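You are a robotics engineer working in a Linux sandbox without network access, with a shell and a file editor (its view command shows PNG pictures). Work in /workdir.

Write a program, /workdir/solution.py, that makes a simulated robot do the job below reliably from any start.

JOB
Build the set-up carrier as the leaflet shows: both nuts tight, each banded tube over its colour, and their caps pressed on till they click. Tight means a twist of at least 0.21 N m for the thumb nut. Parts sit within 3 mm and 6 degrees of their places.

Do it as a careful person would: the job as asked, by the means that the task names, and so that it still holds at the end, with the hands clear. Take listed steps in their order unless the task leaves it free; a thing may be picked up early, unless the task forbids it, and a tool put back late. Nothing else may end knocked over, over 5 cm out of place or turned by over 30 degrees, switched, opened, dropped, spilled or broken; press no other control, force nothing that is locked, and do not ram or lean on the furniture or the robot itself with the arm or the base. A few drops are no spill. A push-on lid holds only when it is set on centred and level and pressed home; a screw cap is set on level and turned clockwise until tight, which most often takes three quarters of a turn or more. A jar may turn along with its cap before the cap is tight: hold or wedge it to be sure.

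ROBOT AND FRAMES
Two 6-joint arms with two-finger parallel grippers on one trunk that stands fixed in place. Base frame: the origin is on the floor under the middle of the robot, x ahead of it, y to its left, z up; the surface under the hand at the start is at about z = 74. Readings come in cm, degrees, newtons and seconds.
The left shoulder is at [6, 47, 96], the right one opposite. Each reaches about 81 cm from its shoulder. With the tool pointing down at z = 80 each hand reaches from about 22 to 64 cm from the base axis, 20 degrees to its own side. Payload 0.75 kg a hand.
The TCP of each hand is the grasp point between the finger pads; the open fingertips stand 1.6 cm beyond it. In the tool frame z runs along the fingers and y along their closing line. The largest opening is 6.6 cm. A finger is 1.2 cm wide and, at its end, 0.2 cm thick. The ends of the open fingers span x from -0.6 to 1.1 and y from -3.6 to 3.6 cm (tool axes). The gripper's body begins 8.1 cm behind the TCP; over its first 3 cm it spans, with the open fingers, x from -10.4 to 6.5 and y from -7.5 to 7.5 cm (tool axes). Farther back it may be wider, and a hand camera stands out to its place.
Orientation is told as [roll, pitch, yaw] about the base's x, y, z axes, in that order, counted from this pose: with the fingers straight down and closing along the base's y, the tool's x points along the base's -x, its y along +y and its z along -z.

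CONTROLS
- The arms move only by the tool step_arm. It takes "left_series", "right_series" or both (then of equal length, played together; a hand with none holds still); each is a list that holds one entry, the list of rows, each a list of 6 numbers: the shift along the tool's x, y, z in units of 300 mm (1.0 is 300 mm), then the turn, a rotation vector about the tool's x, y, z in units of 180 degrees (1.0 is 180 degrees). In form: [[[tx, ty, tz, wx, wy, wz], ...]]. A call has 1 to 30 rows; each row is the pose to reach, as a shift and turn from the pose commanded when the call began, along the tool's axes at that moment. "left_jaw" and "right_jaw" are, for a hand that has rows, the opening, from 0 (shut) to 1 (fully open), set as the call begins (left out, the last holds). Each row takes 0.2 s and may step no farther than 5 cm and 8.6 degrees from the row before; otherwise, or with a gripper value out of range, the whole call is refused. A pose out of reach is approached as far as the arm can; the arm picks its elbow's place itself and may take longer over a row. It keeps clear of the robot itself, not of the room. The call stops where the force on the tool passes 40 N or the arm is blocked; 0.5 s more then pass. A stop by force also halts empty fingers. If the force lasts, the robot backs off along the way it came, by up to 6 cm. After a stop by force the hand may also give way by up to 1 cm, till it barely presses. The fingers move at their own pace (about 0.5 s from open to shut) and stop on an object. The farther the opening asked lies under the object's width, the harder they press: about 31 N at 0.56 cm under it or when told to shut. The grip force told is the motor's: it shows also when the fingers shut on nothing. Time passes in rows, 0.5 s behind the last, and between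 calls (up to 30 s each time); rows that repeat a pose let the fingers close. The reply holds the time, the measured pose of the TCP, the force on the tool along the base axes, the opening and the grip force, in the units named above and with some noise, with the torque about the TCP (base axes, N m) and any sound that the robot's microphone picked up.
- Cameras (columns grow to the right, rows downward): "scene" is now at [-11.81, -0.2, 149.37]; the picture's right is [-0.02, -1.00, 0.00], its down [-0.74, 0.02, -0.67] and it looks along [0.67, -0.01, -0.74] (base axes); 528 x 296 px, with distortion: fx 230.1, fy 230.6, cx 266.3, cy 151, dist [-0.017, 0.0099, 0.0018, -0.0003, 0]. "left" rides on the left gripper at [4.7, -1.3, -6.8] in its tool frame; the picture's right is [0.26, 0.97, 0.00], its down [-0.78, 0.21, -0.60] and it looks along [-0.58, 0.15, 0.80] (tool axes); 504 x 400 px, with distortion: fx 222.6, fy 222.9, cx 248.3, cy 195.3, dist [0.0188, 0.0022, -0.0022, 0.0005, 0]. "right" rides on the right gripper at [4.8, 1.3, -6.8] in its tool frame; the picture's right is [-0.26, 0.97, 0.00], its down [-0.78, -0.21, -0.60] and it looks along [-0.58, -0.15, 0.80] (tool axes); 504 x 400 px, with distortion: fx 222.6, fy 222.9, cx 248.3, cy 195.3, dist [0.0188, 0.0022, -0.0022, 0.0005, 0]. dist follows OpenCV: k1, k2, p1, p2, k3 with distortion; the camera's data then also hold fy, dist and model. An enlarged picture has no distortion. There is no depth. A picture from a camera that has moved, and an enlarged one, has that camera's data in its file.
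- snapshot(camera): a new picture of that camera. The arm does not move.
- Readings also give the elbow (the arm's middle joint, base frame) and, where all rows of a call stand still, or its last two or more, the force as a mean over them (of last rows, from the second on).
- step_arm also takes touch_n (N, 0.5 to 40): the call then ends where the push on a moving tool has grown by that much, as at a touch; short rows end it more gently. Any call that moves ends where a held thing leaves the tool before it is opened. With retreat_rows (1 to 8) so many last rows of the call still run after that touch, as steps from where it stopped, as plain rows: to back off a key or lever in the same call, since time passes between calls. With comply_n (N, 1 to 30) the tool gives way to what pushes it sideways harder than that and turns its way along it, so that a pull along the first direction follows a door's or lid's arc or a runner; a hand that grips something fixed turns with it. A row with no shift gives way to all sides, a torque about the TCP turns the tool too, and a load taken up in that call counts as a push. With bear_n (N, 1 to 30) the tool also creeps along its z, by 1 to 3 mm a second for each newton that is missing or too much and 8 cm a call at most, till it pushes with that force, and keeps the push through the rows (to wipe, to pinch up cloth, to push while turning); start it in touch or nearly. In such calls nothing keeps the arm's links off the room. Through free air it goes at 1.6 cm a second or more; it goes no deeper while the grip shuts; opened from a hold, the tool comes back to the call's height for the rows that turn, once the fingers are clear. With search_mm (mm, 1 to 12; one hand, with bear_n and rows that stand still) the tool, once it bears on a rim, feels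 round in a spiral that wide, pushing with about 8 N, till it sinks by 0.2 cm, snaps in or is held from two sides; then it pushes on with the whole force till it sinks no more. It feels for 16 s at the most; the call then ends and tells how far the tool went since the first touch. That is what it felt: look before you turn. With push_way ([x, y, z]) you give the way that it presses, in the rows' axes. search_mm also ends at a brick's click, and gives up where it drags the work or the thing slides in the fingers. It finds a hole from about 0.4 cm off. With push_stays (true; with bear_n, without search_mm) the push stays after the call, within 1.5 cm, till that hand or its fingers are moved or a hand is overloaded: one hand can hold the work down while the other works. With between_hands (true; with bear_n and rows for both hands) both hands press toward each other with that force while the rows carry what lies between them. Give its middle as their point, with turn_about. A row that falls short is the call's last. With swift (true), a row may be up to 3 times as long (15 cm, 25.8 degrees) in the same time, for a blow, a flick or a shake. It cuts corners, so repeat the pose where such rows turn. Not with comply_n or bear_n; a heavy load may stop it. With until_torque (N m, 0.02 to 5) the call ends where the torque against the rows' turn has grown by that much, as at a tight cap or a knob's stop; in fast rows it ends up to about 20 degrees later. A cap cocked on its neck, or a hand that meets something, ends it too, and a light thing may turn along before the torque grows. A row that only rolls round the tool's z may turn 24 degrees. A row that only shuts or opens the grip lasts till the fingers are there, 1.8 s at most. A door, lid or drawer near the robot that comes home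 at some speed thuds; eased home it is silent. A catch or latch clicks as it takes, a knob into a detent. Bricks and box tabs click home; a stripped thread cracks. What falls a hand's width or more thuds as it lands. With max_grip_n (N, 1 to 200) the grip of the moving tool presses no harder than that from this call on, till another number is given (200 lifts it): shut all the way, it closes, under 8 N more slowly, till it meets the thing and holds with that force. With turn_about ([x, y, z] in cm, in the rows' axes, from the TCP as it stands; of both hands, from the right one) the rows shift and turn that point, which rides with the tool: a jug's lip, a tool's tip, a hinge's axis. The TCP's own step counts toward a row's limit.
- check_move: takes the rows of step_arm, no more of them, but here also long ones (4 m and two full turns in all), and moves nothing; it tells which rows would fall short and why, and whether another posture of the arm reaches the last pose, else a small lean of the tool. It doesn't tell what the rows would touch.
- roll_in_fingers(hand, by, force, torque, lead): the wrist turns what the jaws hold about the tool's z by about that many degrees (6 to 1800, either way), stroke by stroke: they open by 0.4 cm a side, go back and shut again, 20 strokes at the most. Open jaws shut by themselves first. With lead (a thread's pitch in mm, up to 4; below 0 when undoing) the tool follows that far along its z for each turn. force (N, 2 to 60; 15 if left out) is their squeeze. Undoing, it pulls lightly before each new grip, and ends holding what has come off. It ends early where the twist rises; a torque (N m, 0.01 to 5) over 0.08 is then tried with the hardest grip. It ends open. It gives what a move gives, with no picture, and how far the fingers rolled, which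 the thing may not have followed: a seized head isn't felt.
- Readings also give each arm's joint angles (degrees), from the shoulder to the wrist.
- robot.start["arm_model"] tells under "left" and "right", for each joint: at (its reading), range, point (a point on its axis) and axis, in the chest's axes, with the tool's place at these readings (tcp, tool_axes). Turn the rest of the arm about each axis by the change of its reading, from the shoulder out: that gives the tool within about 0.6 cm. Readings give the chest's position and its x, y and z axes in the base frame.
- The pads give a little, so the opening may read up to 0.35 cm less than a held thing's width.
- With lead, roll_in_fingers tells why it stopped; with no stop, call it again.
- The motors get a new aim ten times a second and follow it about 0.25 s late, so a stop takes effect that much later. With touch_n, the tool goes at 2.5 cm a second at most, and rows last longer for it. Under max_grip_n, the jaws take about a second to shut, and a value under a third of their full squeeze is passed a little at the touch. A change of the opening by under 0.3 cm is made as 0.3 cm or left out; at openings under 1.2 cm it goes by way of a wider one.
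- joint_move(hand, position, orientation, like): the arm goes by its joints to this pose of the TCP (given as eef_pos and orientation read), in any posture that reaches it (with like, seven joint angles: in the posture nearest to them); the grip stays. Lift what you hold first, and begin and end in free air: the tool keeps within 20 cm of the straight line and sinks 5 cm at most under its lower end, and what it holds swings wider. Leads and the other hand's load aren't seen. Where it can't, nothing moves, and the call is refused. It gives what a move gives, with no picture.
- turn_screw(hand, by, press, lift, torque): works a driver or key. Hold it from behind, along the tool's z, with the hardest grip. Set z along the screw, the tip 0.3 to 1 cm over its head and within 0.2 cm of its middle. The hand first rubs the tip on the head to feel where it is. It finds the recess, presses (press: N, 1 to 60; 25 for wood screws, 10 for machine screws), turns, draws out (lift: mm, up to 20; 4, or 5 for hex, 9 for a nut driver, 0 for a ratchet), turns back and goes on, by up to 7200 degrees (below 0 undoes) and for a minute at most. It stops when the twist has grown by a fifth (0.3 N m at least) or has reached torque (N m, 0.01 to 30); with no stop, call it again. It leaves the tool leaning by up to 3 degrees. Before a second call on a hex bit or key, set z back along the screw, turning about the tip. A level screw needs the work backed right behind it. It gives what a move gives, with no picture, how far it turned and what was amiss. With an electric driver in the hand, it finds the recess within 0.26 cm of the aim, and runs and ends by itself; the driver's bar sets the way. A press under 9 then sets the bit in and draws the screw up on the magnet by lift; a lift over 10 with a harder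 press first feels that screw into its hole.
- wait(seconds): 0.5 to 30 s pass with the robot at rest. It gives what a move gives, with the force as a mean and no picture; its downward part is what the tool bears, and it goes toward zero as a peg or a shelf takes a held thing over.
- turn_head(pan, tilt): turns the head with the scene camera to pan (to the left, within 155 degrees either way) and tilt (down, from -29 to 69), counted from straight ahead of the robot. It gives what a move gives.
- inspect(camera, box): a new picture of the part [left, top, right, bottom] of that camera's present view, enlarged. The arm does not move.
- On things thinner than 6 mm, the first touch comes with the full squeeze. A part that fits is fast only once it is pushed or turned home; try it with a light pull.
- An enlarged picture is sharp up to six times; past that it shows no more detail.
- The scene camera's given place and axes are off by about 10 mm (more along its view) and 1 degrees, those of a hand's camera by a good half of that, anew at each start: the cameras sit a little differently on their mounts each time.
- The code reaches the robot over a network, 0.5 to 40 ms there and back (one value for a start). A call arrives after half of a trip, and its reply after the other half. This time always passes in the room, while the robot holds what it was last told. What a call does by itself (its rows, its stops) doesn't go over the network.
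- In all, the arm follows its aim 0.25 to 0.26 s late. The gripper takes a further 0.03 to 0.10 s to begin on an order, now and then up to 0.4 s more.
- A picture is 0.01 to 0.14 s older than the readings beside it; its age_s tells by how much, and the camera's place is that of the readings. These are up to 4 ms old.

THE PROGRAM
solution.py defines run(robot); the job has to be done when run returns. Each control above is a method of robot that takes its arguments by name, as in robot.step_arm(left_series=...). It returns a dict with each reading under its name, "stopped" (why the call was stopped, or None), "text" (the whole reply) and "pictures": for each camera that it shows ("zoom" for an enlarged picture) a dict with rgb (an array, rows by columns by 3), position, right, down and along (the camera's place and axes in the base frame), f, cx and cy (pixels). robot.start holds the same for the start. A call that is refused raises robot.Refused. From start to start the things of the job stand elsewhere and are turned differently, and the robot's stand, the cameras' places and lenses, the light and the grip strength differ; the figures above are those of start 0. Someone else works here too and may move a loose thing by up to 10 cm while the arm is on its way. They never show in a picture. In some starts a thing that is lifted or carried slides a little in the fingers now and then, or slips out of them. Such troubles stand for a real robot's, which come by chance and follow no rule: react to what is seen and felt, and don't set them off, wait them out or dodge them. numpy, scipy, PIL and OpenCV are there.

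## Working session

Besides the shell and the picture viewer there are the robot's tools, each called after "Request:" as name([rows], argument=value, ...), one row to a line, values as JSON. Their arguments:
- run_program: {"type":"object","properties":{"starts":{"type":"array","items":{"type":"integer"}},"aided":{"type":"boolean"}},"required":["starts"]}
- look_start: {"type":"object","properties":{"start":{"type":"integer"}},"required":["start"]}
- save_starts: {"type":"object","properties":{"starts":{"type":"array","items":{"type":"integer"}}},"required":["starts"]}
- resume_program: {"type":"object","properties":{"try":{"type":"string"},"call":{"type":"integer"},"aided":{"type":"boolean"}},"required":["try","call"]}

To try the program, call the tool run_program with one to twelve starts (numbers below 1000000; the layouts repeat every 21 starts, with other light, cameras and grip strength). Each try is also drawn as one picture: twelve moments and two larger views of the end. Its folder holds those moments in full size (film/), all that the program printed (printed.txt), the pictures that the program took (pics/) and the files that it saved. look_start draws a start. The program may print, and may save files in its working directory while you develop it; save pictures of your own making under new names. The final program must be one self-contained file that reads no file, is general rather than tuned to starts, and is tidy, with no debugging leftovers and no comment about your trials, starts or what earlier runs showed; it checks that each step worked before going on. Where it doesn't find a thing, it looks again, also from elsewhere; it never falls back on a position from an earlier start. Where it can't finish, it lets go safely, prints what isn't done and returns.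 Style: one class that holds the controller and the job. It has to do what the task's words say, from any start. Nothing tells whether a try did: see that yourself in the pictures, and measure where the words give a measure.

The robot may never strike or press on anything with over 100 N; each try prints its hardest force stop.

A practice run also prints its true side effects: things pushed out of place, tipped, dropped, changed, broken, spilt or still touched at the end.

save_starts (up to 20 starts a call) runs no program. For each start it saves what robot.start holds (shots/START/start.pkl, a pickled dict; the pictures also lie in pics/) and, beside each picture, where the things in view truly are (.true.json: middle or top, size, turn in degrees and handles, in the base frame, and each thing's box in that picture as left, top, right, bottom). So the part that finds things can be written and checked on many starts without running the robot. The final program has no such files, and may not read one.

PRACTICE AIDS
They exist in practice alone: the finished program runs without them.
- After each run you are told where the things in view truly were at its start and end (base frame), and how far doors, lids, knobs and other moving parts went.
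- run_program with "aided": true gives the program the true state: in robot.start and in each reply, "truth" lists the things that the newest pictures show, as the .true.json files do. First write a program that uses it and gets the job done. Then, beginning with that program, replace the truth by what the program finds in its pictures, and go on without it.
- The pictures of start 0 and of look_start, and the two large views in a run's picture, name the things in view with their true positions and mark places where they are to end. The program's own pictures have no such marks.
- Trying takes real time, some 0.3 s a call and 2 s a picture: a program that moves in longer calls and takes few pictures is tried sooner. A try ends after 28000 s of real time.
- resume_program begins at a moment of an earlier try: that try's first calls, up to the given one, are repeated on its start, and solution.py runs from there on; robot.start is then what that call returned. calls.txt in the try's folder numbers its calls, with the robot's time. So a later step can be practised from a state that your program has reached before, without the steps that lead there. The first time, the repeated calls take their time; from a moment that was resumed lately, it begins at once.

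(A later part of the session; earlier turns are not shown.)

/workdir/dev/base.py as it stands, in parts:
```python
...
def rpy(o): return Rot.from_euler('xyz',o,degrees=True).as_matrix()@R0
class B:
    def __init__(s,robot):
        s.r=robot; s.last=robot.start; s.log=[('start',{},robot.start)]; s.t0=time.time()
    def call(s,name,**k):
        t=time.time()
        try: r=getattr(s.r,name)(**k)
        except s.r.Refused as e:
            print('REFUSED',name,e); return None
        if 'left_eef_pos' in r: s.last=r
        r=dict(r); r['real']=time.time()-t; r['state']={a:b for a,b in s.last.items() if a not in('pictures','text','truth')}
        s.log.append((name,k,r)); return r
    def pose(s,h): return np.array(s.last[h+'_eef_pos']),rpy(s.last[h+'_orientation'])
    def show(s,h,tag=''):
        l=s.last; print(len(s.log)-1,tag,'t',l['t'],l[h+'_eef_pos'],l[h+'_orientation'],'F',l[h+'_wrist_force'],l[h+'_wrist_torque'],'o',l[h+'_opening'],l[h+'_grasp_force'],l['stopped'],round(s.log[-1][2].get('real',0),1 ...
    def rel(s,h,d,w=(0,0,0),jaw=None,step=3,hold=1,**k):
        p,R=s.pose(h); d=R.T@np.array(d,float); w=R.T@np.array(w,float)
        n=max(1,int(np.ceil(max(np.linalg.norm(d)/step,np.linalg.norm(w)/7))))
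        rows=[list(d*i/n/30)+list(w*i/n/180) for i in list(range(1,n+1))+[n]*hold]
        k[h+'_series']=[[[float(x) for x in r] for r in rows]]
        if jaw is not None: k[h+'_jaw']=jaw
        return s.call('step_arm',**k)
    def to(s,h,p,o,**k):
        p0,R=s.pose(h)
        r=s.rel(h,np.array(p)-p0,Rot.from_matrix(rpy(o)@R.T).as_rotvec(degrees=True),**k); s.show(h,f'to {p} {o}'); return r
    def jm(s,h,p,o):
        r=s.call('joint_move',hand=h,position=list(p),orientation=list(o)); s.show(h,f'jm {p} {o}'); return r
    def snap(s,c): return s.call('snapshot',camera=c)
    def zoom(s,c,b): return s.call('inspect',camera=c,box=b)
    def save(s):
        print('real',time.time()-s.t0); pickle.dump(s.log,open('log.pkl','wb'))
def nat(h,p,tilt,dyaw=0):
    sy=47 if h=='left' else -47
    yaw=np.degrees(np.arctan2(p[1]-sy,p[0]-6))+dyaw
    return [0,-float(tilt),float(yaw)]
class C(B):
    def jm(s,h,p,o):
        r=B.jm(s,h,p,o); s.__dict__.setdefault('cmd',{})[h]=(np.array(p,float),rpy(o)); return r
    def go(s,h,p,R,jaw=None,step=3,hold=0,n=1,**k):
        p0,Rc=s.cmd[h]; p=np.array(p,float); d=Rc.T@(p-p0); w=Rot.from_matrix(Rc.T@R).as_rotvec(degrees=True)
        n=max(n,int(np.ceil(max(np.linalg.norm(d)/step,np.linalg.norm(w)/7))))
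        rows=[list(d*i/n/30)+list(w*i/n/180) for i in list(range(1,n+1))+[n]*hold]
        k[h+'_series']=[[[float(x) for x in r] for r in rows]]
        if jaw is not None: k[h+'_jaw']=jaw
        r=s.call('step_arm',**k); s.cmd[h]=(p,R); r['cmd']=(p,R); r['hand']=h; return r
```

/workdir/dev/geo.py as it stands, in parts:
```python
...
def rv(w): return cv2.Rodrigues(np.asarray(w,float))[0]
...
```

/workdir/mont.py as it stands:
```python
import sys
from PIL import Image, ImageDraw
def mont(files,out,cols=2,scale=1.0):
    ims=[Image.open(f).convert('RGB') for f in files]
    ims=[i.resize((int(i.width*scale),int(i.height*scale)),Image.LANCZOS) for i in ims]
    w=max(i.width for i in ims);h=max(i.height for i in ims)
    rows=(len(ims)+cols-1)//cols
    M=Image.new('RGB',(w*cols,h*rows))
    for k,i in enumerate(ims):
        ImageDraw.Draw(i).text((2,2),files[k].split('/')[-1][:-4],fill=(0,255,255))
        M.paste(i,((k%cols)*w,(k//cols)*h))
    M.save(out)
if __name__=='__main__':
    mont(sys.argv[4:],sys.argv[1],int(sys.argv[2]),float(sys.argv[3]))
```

View /workdir/v/a.png

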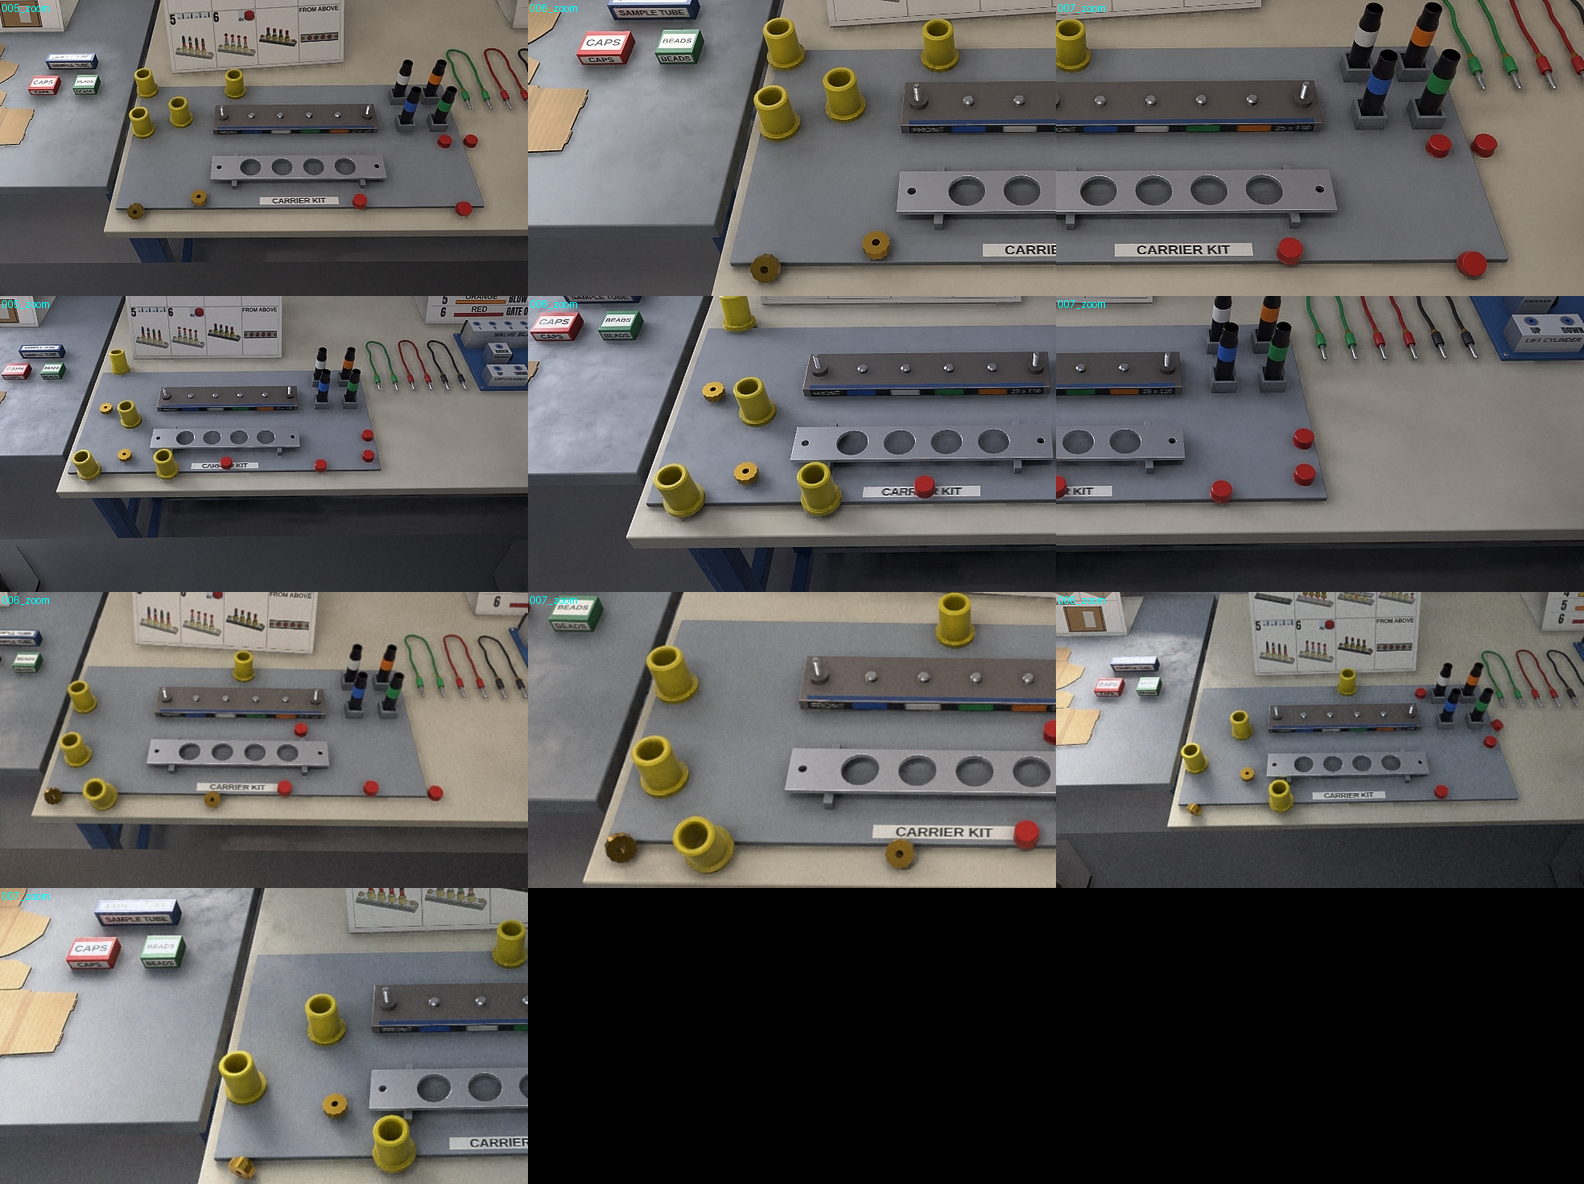

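```bash
cd /workdir/dev; cat > kin.py <<'E'
from geo import *
R0=np.diag([-1.,1,-1])
def rpy(o): return Rot.from_euler('xyz',o,degrees=True).as_matrix()@R0
def lg(R): return Rot.from_matrix(R).as_rotvec()
class Kin:
    def __init__(s,m,chest):
        k=[0,1,3,4,5,6]; s.at=np.radians(m['at'])[k]; s.pt=np.array(m['point'])[k]+chest; s.ax=np.array(m['axis'])[k]; s.ax/=np.linalg.norm(s.ax,axis=1)[:,None]
        s.tcp=np.array(m['tcp'])+chest; U,_,Vt=np.linalg.svd(np.array(m['tool_axes']).T); s.R=U@Vt
    def fk(s,q):
        R=np.eye(3);t=np.zeros(3);A=[];P=[]
        for a,p,d in zip(s.ax,s.pt,q-s.at):
            A.append(R@a);P.append(R@p+t); r=rv(a*d); t=t+R@(p-r@p); R=R@r
        p=R@s.tcp+t; A=np.array(A); s.P=np.array(P)
        return p,R@s.R,np.vstack([np.cross(A,p-s.P).T,A.T])
    def ik(s,p,R,q):
        for i in range(8):
            a,b,J=s.fk(q); q=q+np.linalg.solve(J,np.r_[p-a,lg(R@b.T)])
        return q
E
cat > an1.py <<'E'
from kin import *
np.set_printoptions(suppress=True,linewidth=200,precision=2)
log=pickle.load(open('../runs/006_start2/log.pkl','rb')); V=pickle.load(open('V6_2.pkl','rb'))
st=log[0][2]
for h in('left',):
    K=Kin(st['arm_model'][h],np.array(st['chest position']))
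    print(np.linalg.norm(np.diff(np.vstack([K.pt,K.tcp]),axis=0),axis=1))
    for v in V:
        if v.hand!=h: continue
        S=v.state; q=np.radians(S[h+'_joint angles'])[[0,1,3,4,5,6]]; p,R,J=K.fk(q); pr=np.array(S[h+'_eef_pos']); Rr=rpy(S[h+'_orientation'])
        qr=K.ik(pr,Rr,q); Rm=Rr.T@v.R0; tm=Rr.T@(v.pos0-pr); Rt=v.R@Rm.T; qt=K.ik(v.pos-Rt@tm,Rt,q)
        tau=J.T@np.r_[np.array(S[h+'_wrist_force'])/100,S[h+'_wrist_torque']]
        print(v.i,(p-pr).round(1),'cmd-q',np.degrees(K.ik(*v.cmd,q)-qr) if v.cmd else '','tau',tau,'true-q',np.degrees(qt-qr).round(1))
E
python3 an1.py
```

```text
[ 4.8  30.59 20.   10.01 10.47  9.5 ]
9 [-0.  0.  0.] cmd-q  tau [-0.54  1.04  3.02 -0.11  1.91 -0.02] true-q [-0.8 -0.9  1.2  1.1 -1.1  1.2]
13 [ 0. -0.  0.] cmd-q [-0.38 -0.32 -1.4   0.38  0.22 -0.48] tau [0.54 0.22 2.47 0.21 1.69 0.09] true-q [-0.9 -0.7  0.9  1.3 -0.8  1. ]
15 [-0.  0.  0.] cmd-q [-0.37 -0.47 -1.3   0.37  0.17 -0.45] tau [0.41 0.98 2.79 0.13 1.66 0.04] true-q [-0.9 -0.7  0.9  1.3 -0.8  1. ]
17 [-0.1  0.  -0. ] cmd-q [ 0.26 -1.93 -0.21  0.12 -0.26  0.19] tau [-0.97  0.01 -2.75 -0.31 -1.96 -0.05] true-q [-0.7 -0.8  1.2  1.  -1.2  1.3]
19 [ 0.  0. -0.] cmd-q [-0.23 -1.59 -0.35  0.36 -0.16 -0.42] tau [ 0.31 -0.2  -2.55  0.05 -1.72  0.02] true-q [-0.9 -0.7  0.8  1.3 -0.7  1.1]
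21 [ 0. -0. -0.] cmd-q [-0.11 -0.63 -1.45  0.3   0.18 -0.26] tau [ 0.29  0.94  2.55  0.04  1.5  -0.02] true-q [-0.9 -0.7  0.9  1.3 -0.9  1. ]
23 [-0.  0. -0.] cmd-q [ 0.34 -1.58  0.13  0.13 -0.45  0.16] tau [-0.4  -0.7  -2.63 -0.11 -1.61 -0.04] true-q [-0.8 -0.8  1.2  1.  -1.1  1.3]
25 [0. 0. 0.] cmd-q [ 0.31 -2.   -0.04  0.14 -0.05  0.12] tau [-0.62  0.53 -2.2  -0.19 -1.83 -0.04] true-q [-0.9 -0.6  0.9  1.3 -0.8  1. ]
27 [0. 0. 0.] cmd-q [-0.32 -2.06  0.16  0.36 -0.4  -0.41] tau [ 0.78  0.22 -2.64  0.2  -1.89  0.02] true-q [-0.9 -0.7  0.9  1.3 -0.8  1. ]
29 [ 0.   0.1 -0. ] cmd-q [-0.29 -1.05 -1.07  0.34  0.02 -0.37] tau [0.09 1.95 2.6  0.04 1.17 0.02] true-q [-0.8 -0.8  1.2  1.1 -1.1  1.2]
31 [0. 0. 0.] cmd-q [-0.15 -1.32 -0.81  0.27 -0.06 -0.19] tau [ 0.32  2.18  2.65  0.08  1.13 -0.02] true-q [-0.9 -0.6  0.8  1.3 -0.7  1.1]
33 [-0.  0. -0.] cmd-q [-0.16 -1.89  0.16  0.28 -0.27 -0.2 ] tau [ 0.37 -0.36 -2.74  0.06 -1.79 -0.01] true-q [-0.9 -0.7  0.8  1.3 -0.7  1. ]
35 [0.  0.  0.1] cmd-q [-0.36 -1.36 -1.29  0.4   0.16 -0.45] tau [0.64 2.21 2.   0.18 0.66 0.04] true-q [-0.8 -0.9  1.2  1.  -1.1  1.3]
37 [0.  0.  0.1] cmd-q [ 0.22 -1.12 -0.14 -0.14 -0.24  0.42] tau [-0.35 -0.77 -1.77 -0.1  -0.92 -0.04] true-q [-0.9 -0.6  0.8  1.3 -0.7  1. ]
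39 [0.  0.1 0. ] cmd-q [ 0.2  -0.9  -0.23 -0.03 -0.18  0.47] tau [ 0.21 -0.75 -0.92  0.03 -0.34 -0.04] true-q [-0.9 -0.7  0.8  1.3 -0.8  1. ]
41 [ 0.  0. -0.] cmd-q [ 0.46 -0.36 -0.92 -0.19  0.37  0.5 ] tau [-0.7  -0.65  0.9  -0.19  0.88 -0.03] true-q [-0.8 -0.9  1.2  1.  -1.1  1.3]
43 [-0. -0. -0.] cmd-q [-0.19 -0.51 -0.85  0.4  -0.33 -0.5 ] tau [0.26 0.95 3.12 0.04 1.9  0.02] true-q [-0.9 -0.7  0.9  1.3 -0.7  1.1]
45 [ 0. -0.  0.] cmd-q [ 0.46 -1.18 -0.27 -0.43  0.06  0.49] tau [-0.19 -0.65 -2.23 -0.11 -1.34 -0.07] true-q [-0.9 -0.7  0.9  1.3 -0.8  1.1]
47 [-0.   0.1 -0.1] cmd-q [-0.43 -0.91 -0.37  0.55 -0.2  -0.81] tau [ 0.72 -0.6   0.19  0.2   0.3   0.06] true-q [-0.8 -0.8  1.2  1.  -1.1  1.3]
49 [-0.1  0.  -0. ] cmd-q [ 0.02 -0.78 -0.42  0.3   0.01 -0.19] tau [ 0.16 -1.51 -1.45  0.04 -0.47 -0.04] true-q [-0.9 -0.6  0.8  1.3 -0.8  1.1]
51 [-0. -0.  0.] cmd-q [ 0.08 -0.48 -1.02 -0.02 -0.11  0.38] tau [ 0.5   0.41  2.62 -0.04  1.72 -0.12] true-q [-0.9 -0.6  0.9  1.3 -0.8  1.1]
53 [-0.  0. -0.] cmd-q [ 0.36 -1.08 -1.05 -0.26  0.14  0.48] tau [-0.53  1.1   1.49 -0.18  0.64 -0.06] true-q [-0.8 -0.9  1.2  1.1 -1.1  1.3]
55 [-0.  -0.   0.1] cmd-q [-0.35 -0.54 -0.63  0.3  -0.28 -0.71] tau [ 0.56 -0.14  1.41  0.12  1.14 -0.  ] true-q [-0.9 -0.7  1.   1.3 -0.8  1.1]
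57 [0. 0. 0.] cmd-q [ 0.27 -2.2   0.23  0.24 -0.28 -0.26] tau [-0.04  0.38 -2.56  0.01 -2.03  0.05] true-q [-0.9 -0.6  0.8  1.3 -0.8  1. ]
59 [0. 0. 0.] cmd-q [-0.11 -0.41 -1.33  0.12  0.3   0.14] tau [ 0.12  0.31  2.52  0.02  1.68 -0.05] true-q [-0.8 -0.8  1.2  1.  -1.1  1.3]
61 [-0.1 -0.   0. ] cmd-q [-0.13 -0.17 -1.36  0.06  0.18  0.05] tau [ 0.18  1.15  3.12  0.12  2.02 -0.04] true-q [-0.7 -0.8  1.   1.1 -1.   0.9]
63 [-0.  0. -0.] cmd-q [ 0.12 -1.75  0.05 -0.25 -0.56  0.51] tau [ 0.21  0.08 -2.65 -0.04 -1.85 -0.06] true-q [-0.8 -0.6  0.4  1.  -0.2  1.6]
65 [ 0. -0.  0.] cmd-q [ 0.2  -1.48 -0.87  0.15  0.14  0.52] tau [ 0.04  1.37  0.94 -0.09  0.06 -0.12] true-q [-0.7 -0.8  0.9  0.9 -0.7  1.3]
67 [-0.  0.  0.] cmd-q [-0.02  0.06 -2.35  0.06  0.85 -0.41] tau [0.41 1.26 3.32 0.07 2.7  0.07] true-q [-0.9 -0.5  0.6  1.6 -0.8  0.9]
69 [-0.  0.  0.] cmd-q [ 0.48 -1.69  0.44 -0.76 -0.6   1.07] tau [ 0.26  0.21 -2.07 -0.09 -1.26 -0.06] true-q [-0.7 -0.7  0.6  0.6 -0.1  1.8]
71 [ 0.   0.1 -0. ] cmd-q [ 0.28  0.4  -2.42  0.18  1.15 -0.21] tau [-0.25  0.51  2.46 -0.13  1.61  0.06] true-q [-0.7 -0.6  0.9  0.9 -0.7  1.1]
73 [0. 0. 0.] cmd-q [-0.25 -1.47  0.09 -0.45 -0.38  0.29] tau [ 0.23 -0.3  -2.4  -0.07 -1.34 -0.03] true-q [-1.  -0.6  0.2  1.2  0.2  0.9]
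75 [-0. -0.  0.] cmd-q [-0.22 -0.26 -1.28  0.25  0.   -0.38] tau [-0.06  0.46  2.68 -0.12  1.92  0.02] true-q [-0.9 -0.7  0.9  1.6 -0.9  0.9]
77 [-0.  0. -0.] cmd-q [ 0.17 -2.08  0.54 -0.02 -0.48  0.26] tau [-0.2   0.13 -2.54 -0.1  -1.78 -0.07] true-q [-0.9 -0.7  0.7  1.2 -1.   1. ]
79 [0.  0.  0.1] cmd-q [-0.28 -0.27 -1.59  0.05  0.48 -0.18] tau [ 0.11  1.3   2.94 -0.09  2.08  0.04] true-q [-0.9 -0.5  0.6  1.5 -0.8  0.9]
81 [-0.  0. -0.] cmd-q [-0.13 -2.37  0.5  -0.18 -0.54  0.76] tau [ 0.68  0.14 -2.83  0.23 -2.31 -0.1 ] true-q [-0.8 -0.4  0.3  1.2 -0.3  1. ]
83 [-0.   0.  -0.1] cmd-q [ 0.28 -0.12 -1.89 -0.47  0.29  0.45] tau [-0.77  1.78  3.73  0.12  2.86  0.  ] true-q [-0.7 -1.8  3.   1.  -1.7  1.3]
85 [-0.  0. -0.] cmd-q [ 0.01 -1.86 -0.03  0.11  0.23 -0.28] tau [-0.26 -0.35 -2.78 -0.06 -1.86  0.03] true-q [-1.  -0.4  0.3  1.5 -0.7  0.8]
87 [0.  0.  0.1] cmd-q [ 0.38 -1.8  -0.04 -0.26 -0.2   0.46] tau [ 0.02 -0.13 -2.7  -0.1  -1.72 -0.05] true-q [-0.9 -0.4  0.   1.2  0.2  1. ]
```

```bash
cd /workdir; python3 - <<'E'
s=open('dev/base.py').read()
s=s.replace("l=s.last; print(len(s.log)-1,tag,","l=s.last; P(len(s.log)-1,tag,").replace("class B:","_f=open('out.txt','w')\ndef P(*a): print(*a,file=_f,flush=True)\nnp.set_printoptions(suppress=True,linewidth=200,precision=2)\nimport cv2\ndef rv(w): return cv2.Rodrigues(np.asarray(w,float))[0]\n"+open('dev/kin.py').read().split('\n',3)[3]+"class B:")
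open('dev/base.py','w').write(s)
E
cat >> dev/base.py <<'E'
    def path(s,h,poses,**k):
        p0,Rc=s.cmd[h]; k[h+'_series']=[[[float(x) for x in np.r_[Rc.T@(p-p0)/30,lg(Rc.T@R)/np.pi]] for p,R in poses]]
        r=s.call('step_arm',**k); s.cmd[h]=poses[-1]; return r
    def q(s,h):
        K=Kin(s.r.start['arm_model'][h],np.array(s.r.start['chest position'])); return K,K.ik(*s.pose(h),np.radians(s.last[h+'_joint angles'])[[0,1,3,4,5,6]])
E
cat > dev/e3.py <<'E'
def run(robot):
    b=C(robot); rs=np.random.RandomState(1); h='left'
    try:
        b.jm('right',[30,-55,100],[0,0,0])
        p0=np.array([44,6,88.]); o=nat(h,p0,22); b.jm(h,list(map(float,p0)),o)
        K,q=b.q(h); q0=K.ik(*b.cmd[h],q)
        def rep(tag,c): P(tag,np.degrees(c),np.degrees(b.q(h)[1]-q0),np.degrees(b.q(h)[1]-q0-c),b.pose(h)[0]-b.cmd[h][0],b.last[h+'_wrist_force'],b.last['t'])
        z=np.zeros(6); rep('jm',z)
        for k in range(2): b.call('wait',seconds=2); rep('wait',z)
        for k in range(4): b.path(h,[K.fk(q0)[:2]]); rep('zero',z)
        for a in list(np.arange(.25,2.01,.25))+list(np.arange(1.75,-1.6,-.25))+list(np.arange(-1.25,1.1,.25)):
            c=np.radians(a)*np.array([1,-1,1,1,1,1]); b.path(h,[K.fk(q0+c)[:2]]); rep('ramp',c)
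        for rows in(1,2):
          for k in range(6):
            c=np.radians(rs.randn(6)*.5); A=np.radians([.6,-1.2,1.2,.6,.6,.7])*(1.6 if rows==1 else 1.1); N=12
            b.path(h,[K.fk(q0+c+A*(1-i/N)*(-1)**i)[:2] for i in range(N+1) for _ in range(rows)]); rep(f'dither{rows}',c)
        b.call('turn_head',pan=5,tilt=45); b.snap('scene');
        def look():
            r=b.log[-1][2]; pic=[x for x in b.log if x[0]=='snapshot' and x[1]['camera']=='scene'][-1][2]['pictures']['scene']; p,R=b.pose(h); d=p-R[:,2]*9-pic['position']
            u=pic['cx']+pic['f']*(d@pic['right'])/(d@pic['along']); v=pic['cy']+pic['f']*(d@pic['down'])/(d@pic['along']); b.zoom('scene',[int(u-65),int(v-37),int(u+65),int(v+37)])
        for o in ([0,0,-90],[0,0,0],[0,0,90],[0,-40,-90]):
            b.jm(h,[40,10,95],o); look()
    finally: b.save()
E
cat dev/base.py dev/e3.py > solution.py
```

```text
(no output)
```

Request:
run_program(starts=[0])

```text
start 0: the program ran to its end; ended at 98 s after 62 calls; force stops 0; side effects: none; picture: runs/007_start0/film.png
truly, at the start (base frame, cm): short yellow cup middle [59.6, 18.1, 77.6], turned 177.0 degrees; short yellow cup middle [45.7, 26.9, 77.6], turned -20.0 degrees; short yellow cup middle [53.5, 27.3, 77.6], turned 15.0 degrees; short yellow cup middle [57.9, -1.9, 77.6], turned -67.0 degrees; keeper plate middle [35.5, -6.0, 76.6], turned -90.0 degrees; blue-banded master tube middle [47.5, -29.5, 80.4], turned -90.0 degrees; white-banded master tube middle [55.5, -29.5, 80.4], turned -90.0 degrees; green-banded master tube middle [47.5, -36.5, 80.4], turned -90.0 degrees; orange-banded master tube middle [55.5, -36.5, 80.4], turned -90.0 degrees; thumb nut middle [26.4, 13.5, 75.1], turned -103.0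 degrees; thumb nut middle [40.4, 19.3, 75.7], turned -71.0 degrees; small red cap middle [61.2, -14.4, 75.3], turned 116.0 degrees; small red cap middle [29.1, -13.2, 75.6], turned -131.0 degrees; small red cap middle [60.3, -41.4, 75.2], turned -16.0 degrees; small red cap middle [55.2, -40.8, 75.6], turned -5.0 degrees; carrier kit board middle [44.0, -6.0, 75.5], turned -90.0 degrees
truly, at the end (base frame, cm): short yellow cup middle [59.6, 18.1, 77.6], turned 177.0 degrees; short yellow cup middle [45.7, 26.9, 77.6], turned -20.0 degrees; short yellow cup middle [53.5, 27.3, 77.6], turned 15.0 degrees; short yellow cup middle [57.9, -1.9, 77.6], turned -67.0 degrees; keeper plate middle [35.5, -6.0, 76.6], turned -90.0 degrees; blue-banded master tube middle [47.5, -29.5, 80.4], turned -90.0 degrees; white-banded master tube middle [55.5, -29.5, 80.4], turned -90.0 degrees; green-banded master tube middle [47.5, -36.5, 80.4], turned -90.0 degrees; orange-banded master tube middle [55.5, -36.5, 80.4], turned -90.0 degrees; thumb nut middle [26.4, 13.5, 75.1], turned -103.0 degrees; thumb nut middle [40.4, 19.3, 75.7], turned -71.0 degrees; small red cap middle [61.2, -14.4, 75.3], turned 116.0 degrees; small red cap middle [29.1, -13.2, 75.6], turned -131.0 degrees; small red cap middle [60.3, -41.4, 75.2], turned -16.0 degrees; set-up carrier middle [49.0, -6.0, 77.4], turned -90.0 degrees; carrier kit board middle [44.0, -6.0, 75.5], turned -90.0 degrees
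real 110.53855395317078
```

```bash
cd /workdir; cat runs/007*/out.txt | sed 's/  */ /g; s/\[ /[/g' | awk '/^ramp/{sub(/ [-0-9. ]*\] /," ",$0)}1' | cut -c1-170; python3 mont.py v/a.png 2 1.3 runs/007*/pics/*zoom.png
```

```text
1 jm [30, -55, 100] [0, 0, 0] t 1.9 [30.09, -54.87, 99.61] [0.3, 1.1, 0.0] F [6.3, -1.5, 2.4] [0.06, 0.12, -0.12] o 6.6 0.1 None 1.7
2 jm [44.0, 6.0, 88.0] [0, -22.0, -47.17474411461006] t 3.6 [43.73, 6.09, 87.4] [0.0, -21.0, -46.9] F [-0.2, -1.0, 2.2] [0.0, 0.08, 0.14] o 6.6 0.1 None 1.8
jm [0. 0. 0. 0. 0. 0.] [0.2 0.51 0.08 -0.24 0.41 0.61] [0.2 0.51 0.08 -0.24 0.41 0.61] [-0.27 0.09 -0.6 ] [-0.2, -1.0, 2.2] 3.6
wait [0. 0. 0. 0. 0. 0.] [0.2 0.55 0.18 -0.19 0.27 0.49] [0.2 0.55 0.18 -0.19 0.27 0.49] [-0.29 0.09 -0.68] [-0.3, 0.8, 2.8] 6.1
wait [0. 0. 0. 0. 0. 0.] [0.21 0.6 0.2 -0.19 0.31 0.49] [0.21 0.6 0.2 -0.19 0.31 0.49] [-0.31 0.11 -0.74] [-0.8, 0.3, 1.7] 8.6
zero [0. 0. 0. 0. 0. 0.] [0.21 0.61 0.2 -0.19 0.29 0.49] [0.21 0.61 0.2 -0.19 0.29 0.49] [-0.31 0.11 -0.75] [-0.4, 0.6, 2.5] 9.4
zero [0. 0. 0. 0. 0. 0.] [0.2 0.61 0.24 -0.19 0.25 0.48] [0.2 0.61 0.24 -0.19 0.25 0.48] [-0.31 0.12 -0.77] [-0.5, 0.0, 1.9] 10.1
zero [0. 0. 0. 0. 0. 0.] [0.19 0.6 0.27 -0.18 0.23 0.47] [0.19 0.6 0.27 -0.18 0.23 0.47] [-0.31 0.13 -0.78] [-0.7, 0.2, 2.4] 10.8
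zero [0. 0. 0. 0. 0. 0.] [0.18 0.61 0.31 -0.18 0.19 0.46] [0.18 0.61 0.31 -0.18 0.19 0.46] [-0.31 0.14 -0.8 ] [0.0, 0.8, 2.4] 11.5
ramp [0.25 [0.19 0.6 0.63 0. 0.16 0.52] [-0.06 0.85 0.38 -0.25 -0.09 0.27] [-0.11 0.31 -1.05] [2.7, -2.9, 1.4] 12.2
ramp [0.5 [0.17 0.59 0.76 0.25 0.44 0.42] [-0.33 1.09 0.26 -0.25 -0.06 -0.08] [0.09 0.47 -1.21] [1.8, -2.1, -0.4] 12.9
ramp [0.75 [0.56 0.61 0.9 0.54 0.88 0.78] [-0.19 1.36 0.15 -0.21 0.13 0.03] [-0.04 0.4 -1.42] [5.1, -4.9, -1.5] 13.8
ramp [1. [0.77 0.6 1.17 0.87 1.02 0.75] [-0.23 1.6 0.17 -0.13 0.02 -0.25] [-0.03 0.42 -1.63] [5.0, -5.2, -2.0] 14.5
ramp [1.25 [0.93 0.54 1.21 1.04 1.53 0.9 ] [-0.32 1.79 -0.04 -0.21 0.28 -0.35] [0.04 0.49 -1.72] [4.8, -5.7, -2.2] 15.2
ramp [1.5 [1.19 0.26 1.93 1.51 1.47 1.1 ] [-0.31 1.76 0.43 0.01 -0.03 -0.4 ] [-0.1 0.56 -1.92] [8.3, -8.0, -1.6] 15.9
ramp [1.75 [1.45 0.09 1.93 1.59 2.02 1.22] [-0.3 1.84 0.18 -0.16 0.27 -0.53] [-0.06 0.56 -1.89] [7.0, -5.9, -3.2] 16.6
ramp [2. [1.72 -0.36 2.62 1.9 1.87 1.54] [-0.28 1.64 0.62 -0.1 -0.13 -0.46] [-0.13 0.59 -1.9 ] [7.5, -9.0, -1.2] 17.3
ramp [1.75 [1.75 -0.35 2.55 1.65 1.83 1.64] [-0. 1.4 0.8 -0.1 0.08 -0.11] [-0.42 0.52 -1.81] [0.5, -0.7, -1.5] 18.3
ramp [1.5 [1.72 -0.31 2.16 1.42 2.09 1.69] [0.22 1.19 0.66 -0.08 0.59 0.19] [-0.63 0.42 -1.59] [-3.9, 3.2, -1.7] 19.0
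ramp [1.25 [1.57 -0.31 1.95 1.1 1.91 1.66] [0.32 0.94 0.7 -0.15 0.66 0.41] [-0.69 0.38 -1.39] [-5.4, 4.3, -0.1] 19.7
ramp [1. [1.18 -0.33 1.79 0.96 1.4 1.37] [0.18 0.67 0.79 -0.04 0.4 0.37] [-0.56 0.38 -1.16] [-5.2, 6.1, 0.4] 20.4
ramp [0.75 [0.88 -0.05 1.27 0.86 1.36 1.06] [0.13 0.7 0.52 0.11 0.61 0.31] [-0.5 0.33 -1.06] [-6.3, 6.1, 0.7] 21.1
ramp [0.5 [0.77 0.03 1.2 0.62 0.56 0.82] [0.27 0.53 0.7 0.12 0.06 0.32] [-0.53 0.16 -0.94] [-3.6, 3.3, 1.1] 21.9
ramp [0.25 [0.61 0.24 1.2 0.17 0.15 0.89] [0.36 0.49 0.95 -0.08 -0.1 0.64] [-0.61 0.19 -1.04] [-6.3, 5.1, 0.9] 22.6
ramp [0. [0.24 0.29 1.17 0.23 -0.16 -0.06] [0.24 0.29 1.17 0.23 -0.16 -0.06] [-0.63 0.26 -0.97] [-5.2, 4.6, 1.5] 23.3
ramp [-0.25 [-0.01 0.69 0.88 0.03 -0.27 -0.33] [0.24 0.44 1.13 0.28 -0.02 -0.08] [-0.67 0.28 -1.11] [-6.0, 5.6, 1.0] 24.0
ramp [-0.5 [-0.27 0.88 0.57 -0.22 -0.36 -0.49] [0.23 0.38 1.07 0.28 0.14 0.01] [-0.68 0.29 -1.04] [-6.0, 6.1, 0.8] 24.7
ramp [-0.75 [-0.64 1.47 -0.1 -0.31 -0.28 -0.78] [0.11 0.72 0.65 0.44 0.47 -0.03] [-0.57 0.3 -1.17] [-6.2, 5.0, 1.1] 25.4
ramp [-1. [-0.83 1.61 -0.18 -0.6 -0.35 -0.84] [0.17 0.61 0.82 0.4 0.65 0.16] [-0.71 0.36 -1.19] [-7.0, 5.6, 0.5] 26.1
ramp [-1.25 [-0.95 1.95 -0.54 -1.47 -0.74 -0.69] [0.3 0.7 0.71 -0.22 0.51 0.56] [-0.63 0.3 -1.19] [-6.7, 7.0, 1.2] 26.9
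ramp [-1.5 [-1.23 2.14 -0.75 -1.49 -1.24 -1.11] [0.27 0.64 0.75 0.01 0.26 0.39] [-0.6 0.23 -1.13] [-6.3, 5.3, 0.5] 27.6
ramp [-1.25 [-1.23 2.14 -0.7 -1.58 -1.49 -1.12] [0.02 0.89 0.55 -0.33 -0.24 0.13] [-0.21 0.29 -1.18] [-0.1, 0.4, 0.2] 28.3
ramp [-1. [-1.21 2.19 -0.82 -1.42 -0.71 -1.06] [-0.21 1.19 0.18 -0.42 0.29 -0.06] [-0.04 0.49 -1.32] [-1.2, 1.7, -1.2] 29.0
ramp [-0.75 [-1.05 2.14 -0.66 -0.81 -0.6 -1.08] [-0.3 1.39 0.09 -0.06 0.15 -0.33] [0.01 0.44 -1.44] [3.8, -2.7, -0.9] 29.7
ramp [-0.5 [-0.99 2.1 -0.43 -0.19 -0.48 -1.09] [-0.49 1.6 0.07 0.31 0.02 -0.59] [0.09 0.49 -1.61] [6.2, -4.8, -0.4] 30.4
ramp [-0.25 [-0.55 2.15 -0.06 -0.23 -0.3 -0.75] [-0.3 1.9 0.19 0.02 -0.05 -0.5 ] [-0.05 0.48 -1.96] [6.0, -4.2, -2.7] 31.2
ramp [0. [-0.36 2. 0.32 -0.09 -0.22 -0.58] [-0.36 2. 0.32 -0.09 -0.22 -0.58] [-0.01 0.56 -2.11] [8.4, -6.8, -2.5] 31.9
ramp [0.25 [0.14 1.85 0.47 -0.34 0.18 0.63] [-0.11 2.1 0.22 -0.59 -0.07 0.38] [-0.1 0.49 -2.16] [6.9, -6.4, -2.9] 32.8
ramp [0.5 [0.16 1.49 0.79 0.41 0.12 0.59] [-0.34 1.99 0.29 -0.09 -0.38 0.09] [0.03 0.49 -2.05] [6.8, -7.1, -2.5] 33.5
ramp [0.75 [0.37 1.1 1.13 0.74 0.46 0.56] [-0.38 1.85 0.38 -0.01 -0.29 -0.19] [0.01 0.54 -1.98] [8.3, -6.7, -2.7] 34.2
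ramp [1. [0.75 1.06 1.05 0.85 1.08 0.85] [-0.25 2.06 0.05 -0.15 0.08 -0.15] [-0.03 0.46 -2.01] [7.0, -5.4, -2.4] 35.0
dither1 [0.81 -0.31 -0.26 -0.54 0.43 -1.15] [0.91 1.13 0.23 -0.49 0.63 -1.17] [0.1 1.43 0.49 0.05 0.2 -0.02] [-0.44 0.33 -1.71] [0.7, 0.2, -2.0] 38.1
dither1 [0.87 -0.38 0.16 -0.12 0.73 -1.03] [0.84 1.03 0.73 -0.24 0.83 -1.04] [-0.03 1.41 0.57 -0.12 0.1 -0.01] [-0.32 0.45 -1.72] [0.7, -1.2, -1.6] 41.2
dither1 [-0.16 -0.19 0.57 -0.55 -0.09 -0.44] [-0.32 0.97 1.23 -0.16 0.1 -0.68] [-0.16 1.16 0.66 0.39 0.18 -0.24] [-0.37 0.48 -1.54] [-4.5, 2.9, -1.5] 44.3
dither1 [0.02 0.29 -0.55 0.57 0.45 0.25] [-0.07 1.44 -0.12 0.32 0.97 0.25] [-0.09 1.15 0.43 -0.25 0.52 -0. ] [-0.28 0.53 -1.44] [-5.4, 5.2, -0.4] 47.5
dither1 [0.45 -0.34 -0.06 -0.47 -0.13 0.27] [0.46 1.24 0.38 -0.3 -0.02 0.25] [0.01 1.58 0.44 0.16 0.12 -0.01] [-0.38 0.34 -1.82] [2.0, -3.2, -2.2] 50.6
dither1 [-0.35 -0.2 -0.34 -0.42 -0.34 -0.01] [-0.42 0.83 0.09 -0.2 -0.02 -0.27] [-0.07 1.03 0.44 0.22 0.31 -0.26] [-0.32 0.36 -1.31] [0.6, -1.7, -0.4] 53.7
dither2 [-0.56 0.12 0.83 0.37 -0.1 -0.44] [-0.52 1.43 0.93 0.3 0.24 -0.25] [0.04 1.31 0.1 -0.07 0.34 0.19] [-0.28 0.26 -1.36] [0.4, -1.6, -0.5] 59.4
dither2 [-0.37 0.85 0.03 -0.32 0.1 1.05] [-0.59 2.09 0.38 -0.17 0.53 1.05] [-0.22 1.25 0.35 0.15 0.43 0. ] [-0.25 0.51 -1.47] [0.7, -0.9, -1.2] 65.1
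dither2 [0.06 0.31 0.15 -0.18 -0.57 -0.17] [0.13 1.54 0.47 -0.09 -0.41 -0.3 ] [0.07 1.23 0.32 0.09 0.16 -0.13] [-0.35 0.25 -1.41] [0.2, -0.5, 0.5] 70.8
dither2 [-0.1 0.29 0.42 0.47 0.14 0.44] [-0.03 1.55 0.81 0.27 0.43 0.71] [0.08 1.25 0.39 -0.2 0.29 0.26] [-0.37 0.36 -1.48] [-1.0, 1.9, -1.6] 76.6
dither2 [-0.38 0.63 0.26 -0.15 0.24 -0.04] [-0.36 1.91 0.94 -0.24 0.35 0.09] [0.02 1.28 0.68 -0.1 0.11 0.13] [-0.42 0.46 -1.65] [0.1, -0.3, 0.2] 82.3
dither2 [0.57 0.76 1.09 -0.7 -0.72 -0.25] [0.6 2.03 1.98 -0.43 -0.92 -0.56] [0.03 1.27 0.89 0.27 -0.2 -0.31] [-0.51 0.42 -1.72] [-0.5, -0.5, -2.3] 88.0
55 jm [40, 10, 95] [0, 0, -90] t 90.6 [39.55, 10.2, 92.78] [-1.7, 2.1, -90.1] F [0.3, -0.4, -3.4] [0.0, -0.09, 0.09] o 6.6 0.0 None 1.4
57 jm [40, 10, 95] [0, 0, 0] t 92.5 [39.66, 10.09, 93.17] [1.7, 1.5, -0.8] F [2.6, -3.8, -2.2] [-0.06, -0.07, -0.12] o 6.6 0.1 None 3.7
59 jm [40, 10, 95] [0, 0, 90] t 94.4 [39.67, 10.09, 93.21] [1.5, -1.6, 89.3] F [4.8, -5.8, -1.7] [0.1, 0.02, -0.11] o 6.6 0.1 None 4.2
61 jm [40, 10, 95] [0, -40, -90] t 97.8 [39.71, 10.01, 93.35] [-2.0, -38.5, -88.9] F [7.8, -6.1, -1.4] [0.08, 0.1, -0.03] o 6.6 0.0 None 7.3
```

View /workdir/v/a.png

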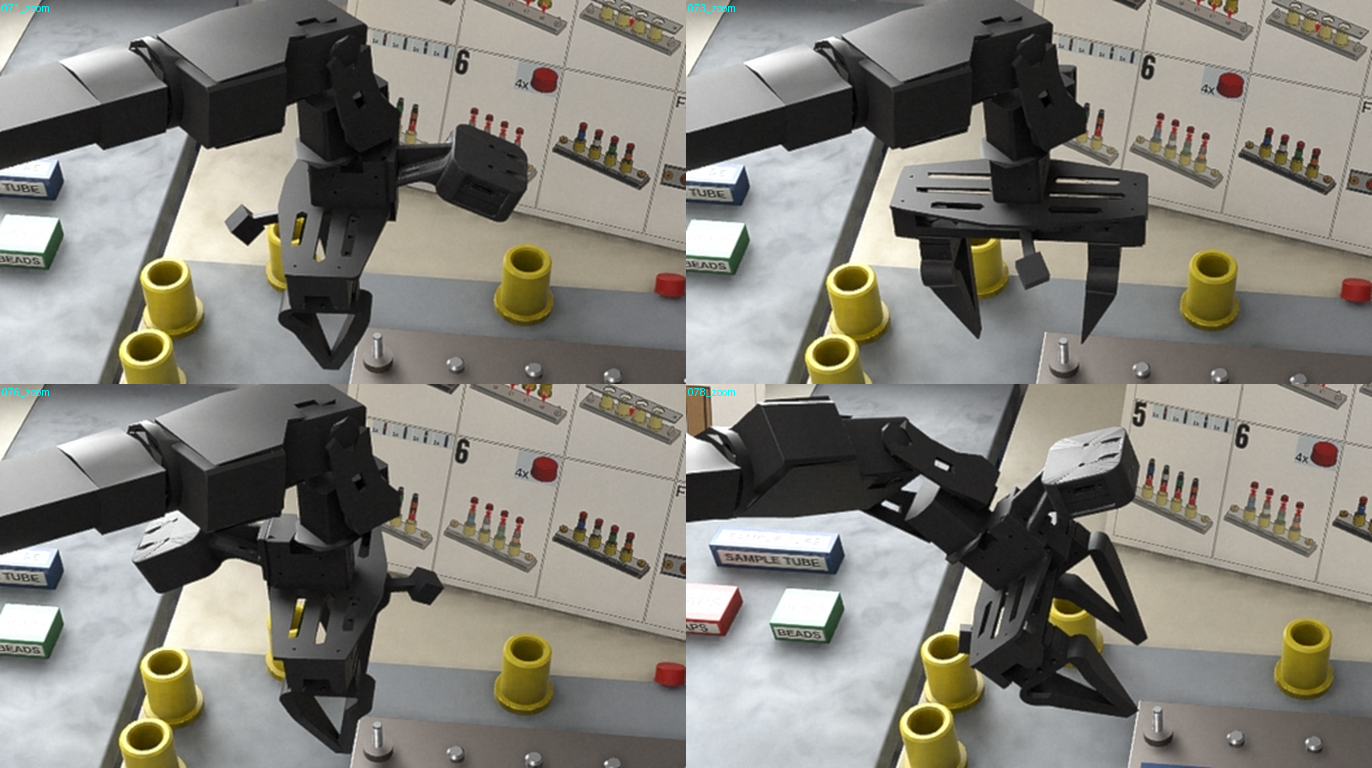

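```bash
cd /workdir; cat >> dev/base.py <<'E'
    def zat(s,h,P,half,dp,dr):
        pic=[x for x in s.log if x[0]=='snapshot' and x[1]['camera']==h][-1][2]['pictures'][h]; d=rv(-np.radians(dr))@(np.array(P)-pic['position']-dp)
        u=pic['cx']+pic['f']*(d@pic['right'])/(d@pic['along']); v=pic['cy']+pic['f']*(d@pic['down'])/(d@pic['along'])
        u=np.clip(u,half*1.26,504-half*1.26); v=np.clip(v,half,400-half); s.zoom(h,[int(u-half*1.26),int(v-half),int(u+half*1.26),int(v+half)])
E
cat > dev/e4.py <<'E'
def run(robot):
    b=C(robot)
    try:
        b.jm('left',[30,55,100],[0,0,0]); h='right'; b.jm(h,[40,-12,93],[0,0,0])
        for y in (-40,0,40,80,120,160): b.go(h,[40,-12,93],rpy([0,0,y])); b.snap(h)
        b.go(h,[38,-12,93],rpy([0,0,30])); b.go(h,[30,-50,86],rpy([0,20,-20]))
        for j in (1,.75,.5,.25,0,1): b.go(h,*b.cmd[h],jaw=j,hold=3); b.snap(h); b.zoom(h,[160,100,362,260])
        dp=np.array([-.5,-.6,.7]); dr=[1,.7,-1.7]
        b.go(h,[38,-36,94],rpy([0,-20,30]))
        for p,o,T in (([44,-33,87],[0,-35,20],[([47.5,-29.5,81],110),([47.5,-29.5,85.5],60)]),([47,-30,91],[0,-10,30],[([47.5,-29.5,84],70)]),([49,-20,92],[0,-10,30],[]),([47,-21,83],[0,-25,10],[([49,-21.5,78],70),([48,-15.3,77],60)]),([32,-16,83],[0,-20,50],[([33,-18,76],90)]),([27,-15,81],[0,-30,50],[([29.1,-13.2,75.6],60)])):
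            b.go(h,p,rpy(o)); b.show(h); b.snap(h)
            for P_,half in T: b.zat(h,P_,half,dp,dr)
        b.go(h,[30,-25,98],rpy([0,0,30])); b.jm(h,[30,-55,100],[0,0,0]); h='left'; b.jm(h,[38,5,93],[0,0,0])
        for y in (40,0,-40,-80,-120,-160): b.go(h,[38,5,93],rpy([0,0,y])); b.snap(h)
        b.go(h,[38,12,93],rpy([0,0,-30])); dp=np.array([0,.7,1]); dr=[-3.3,3,.5]
        for p,o,T in (([39,20,81],[0,-25,-30],[([40.4,19.3,75.7],60)]),([42,19,81],[0,0,-30],[([40.4,19.3,75.7],60)]),([56,12,90],[0,-25,-30],[([59.6,18.1,78],60)]),([57,17,85],[0,-25,-10],[([59.6,18.1,78],100)])):
            b.go(h,p,rpy(o)); b.show(h); b.snap(h)
            for P_,half in T: b.zat(h,P_,half,dp,dr)
        b.go(h,[40,17,92],rpy([0,0,-10])); b.go(h,[33,20,84],rpy([0,20,-10]))
        for j in (1,.75,.5,.25,0,1): b.go(h,*b.cmd[h],jaw=j,hold=3); b.snap(h); b.zoom(h,[140,100,342,260])
    finally: b.save()
E
cat dev/base.py dev/e4.py > solution.py
```

```text
(no output)
```

Request:
run_program(starts=[0], aided=true)

```text
start 0: the program ran to its end; ended at 82 s after 102 calls; force stops 0; side effects: none; picture: runs/008_start0/film.png
truly, at the start (base frame, cm): short yellow cup middle [59.6, 18.1, 77.6], turned 177.0 degrees; short yellow cup middle [45.7, 26.9, 77.6], turned -20.0 degrees; short yellow cup middle [53.5, 27.3, 77.6], turned 15.0 degrees; short yellow cup middle [57.9, -1.9, 77.6], turned -67.0 degrees; keeper plate middle [35.5, -6.0, 76.6], turned -90.0 degrees; blue-banded master tube middle [47.5, -29.5, 80.4], turned -90.0 degrees; white-banded master tube middle [55.5, -29.5, 80.4], turned -90.0 degrees; green-banded master tube middle [47.5, -36.5, 80.4], turned -90.0 degrees; orange-banded master tube middle [55.5, -36.5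, 80.4], turned -90.0 degrees; thumb nut middle [26.4, 13.5, 75.1], turned -103.0 degrees; thumb nut middle [40.4, 19.3, 75.7], turned -71.0 degrees; small red cap middle [61.2, -14.4, 75.3], turned 116.0 degrees; small red cap middle [29.1, -13.2, 75.6], turned -131.0 degrees; small red cap middle [60.3, -41.4, 75.2], turned -16.0 degrees; small red cap middle [55.2, -40.8, 75.6], turned -5.0 degrees; carrier kit board middle [44.0, -6.0, 75.5], turned -90.0 degrees
truly, at the end (base frame, cm): short yellow cup middle [59.6, 18.1, 77.6], turned 177.0 degrees; short yellow cup middle [45.7, 26.9, 77.6], turned -20.0 degrees; short yellow cup middle [53.5, 27.3, 77.6], turned 15.0 degrees; short yellow cup middle [57.9, -1.9, 77.6], turned -67.0 degrees; keeper plate middle [35.5, -6.0, 76.6], turned -90.0 degrees; blue-banded master tube middle [47.5, -29.5, 80.4], turned -90.0 degrees; white-banded master tube middle [55.5, -29.5, 80.4], turned -90.0 degrees; green-banded master tube middle [47.5, -36.5, 80.4], turned -90.0 degrees; orange-banded master tube middle [55.5, -36.5, 80.4], turned -90.0 degrees; thumb nut middle [26.4, 13.5, 75.1], turned -103.0 degrees; thumb nut middle [40.4, 19.3, 75.7], turned -71.0 degrees; small red cap middle [61.2, -14.4, 75.3], turned 116.0 degrees; small red cap middle [29.1, -13.2, 75.6], turned -131.0 degrees; small red cap middle [60.3, -41.4, 75.2], turned -16.0 degrees; carrier kit board middle [44.0, -6.0, 75.5], turned -90.0 degrees; set-up carrier middle [49.0, -6.0, 77.4], turned -90.0 degrees
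truly, parts that move: brown mailer right front ear turns from 90 (shut) to 0 (open) degrees: -0 at the start, -0 to -0 on the way, -0 at the end; brown mailer right inner wall turns from 90 (shut) to 0 (open) degrees: 0 at the start, 0 to 0 on the way, 0 at the end; brown mailer right wall top turns from 90 (shut) to 0 (open) degrees: 0 at the start, 0 to 0 on the way, 0 at the end
real 102.13261127471924
```

```bash
cd /workdir; Z=(runs/008*/pics/*zoom.png); python3 mont.py v/a.png 3 1 ${Z[@]:5:12}
```

```text
(no output)
```

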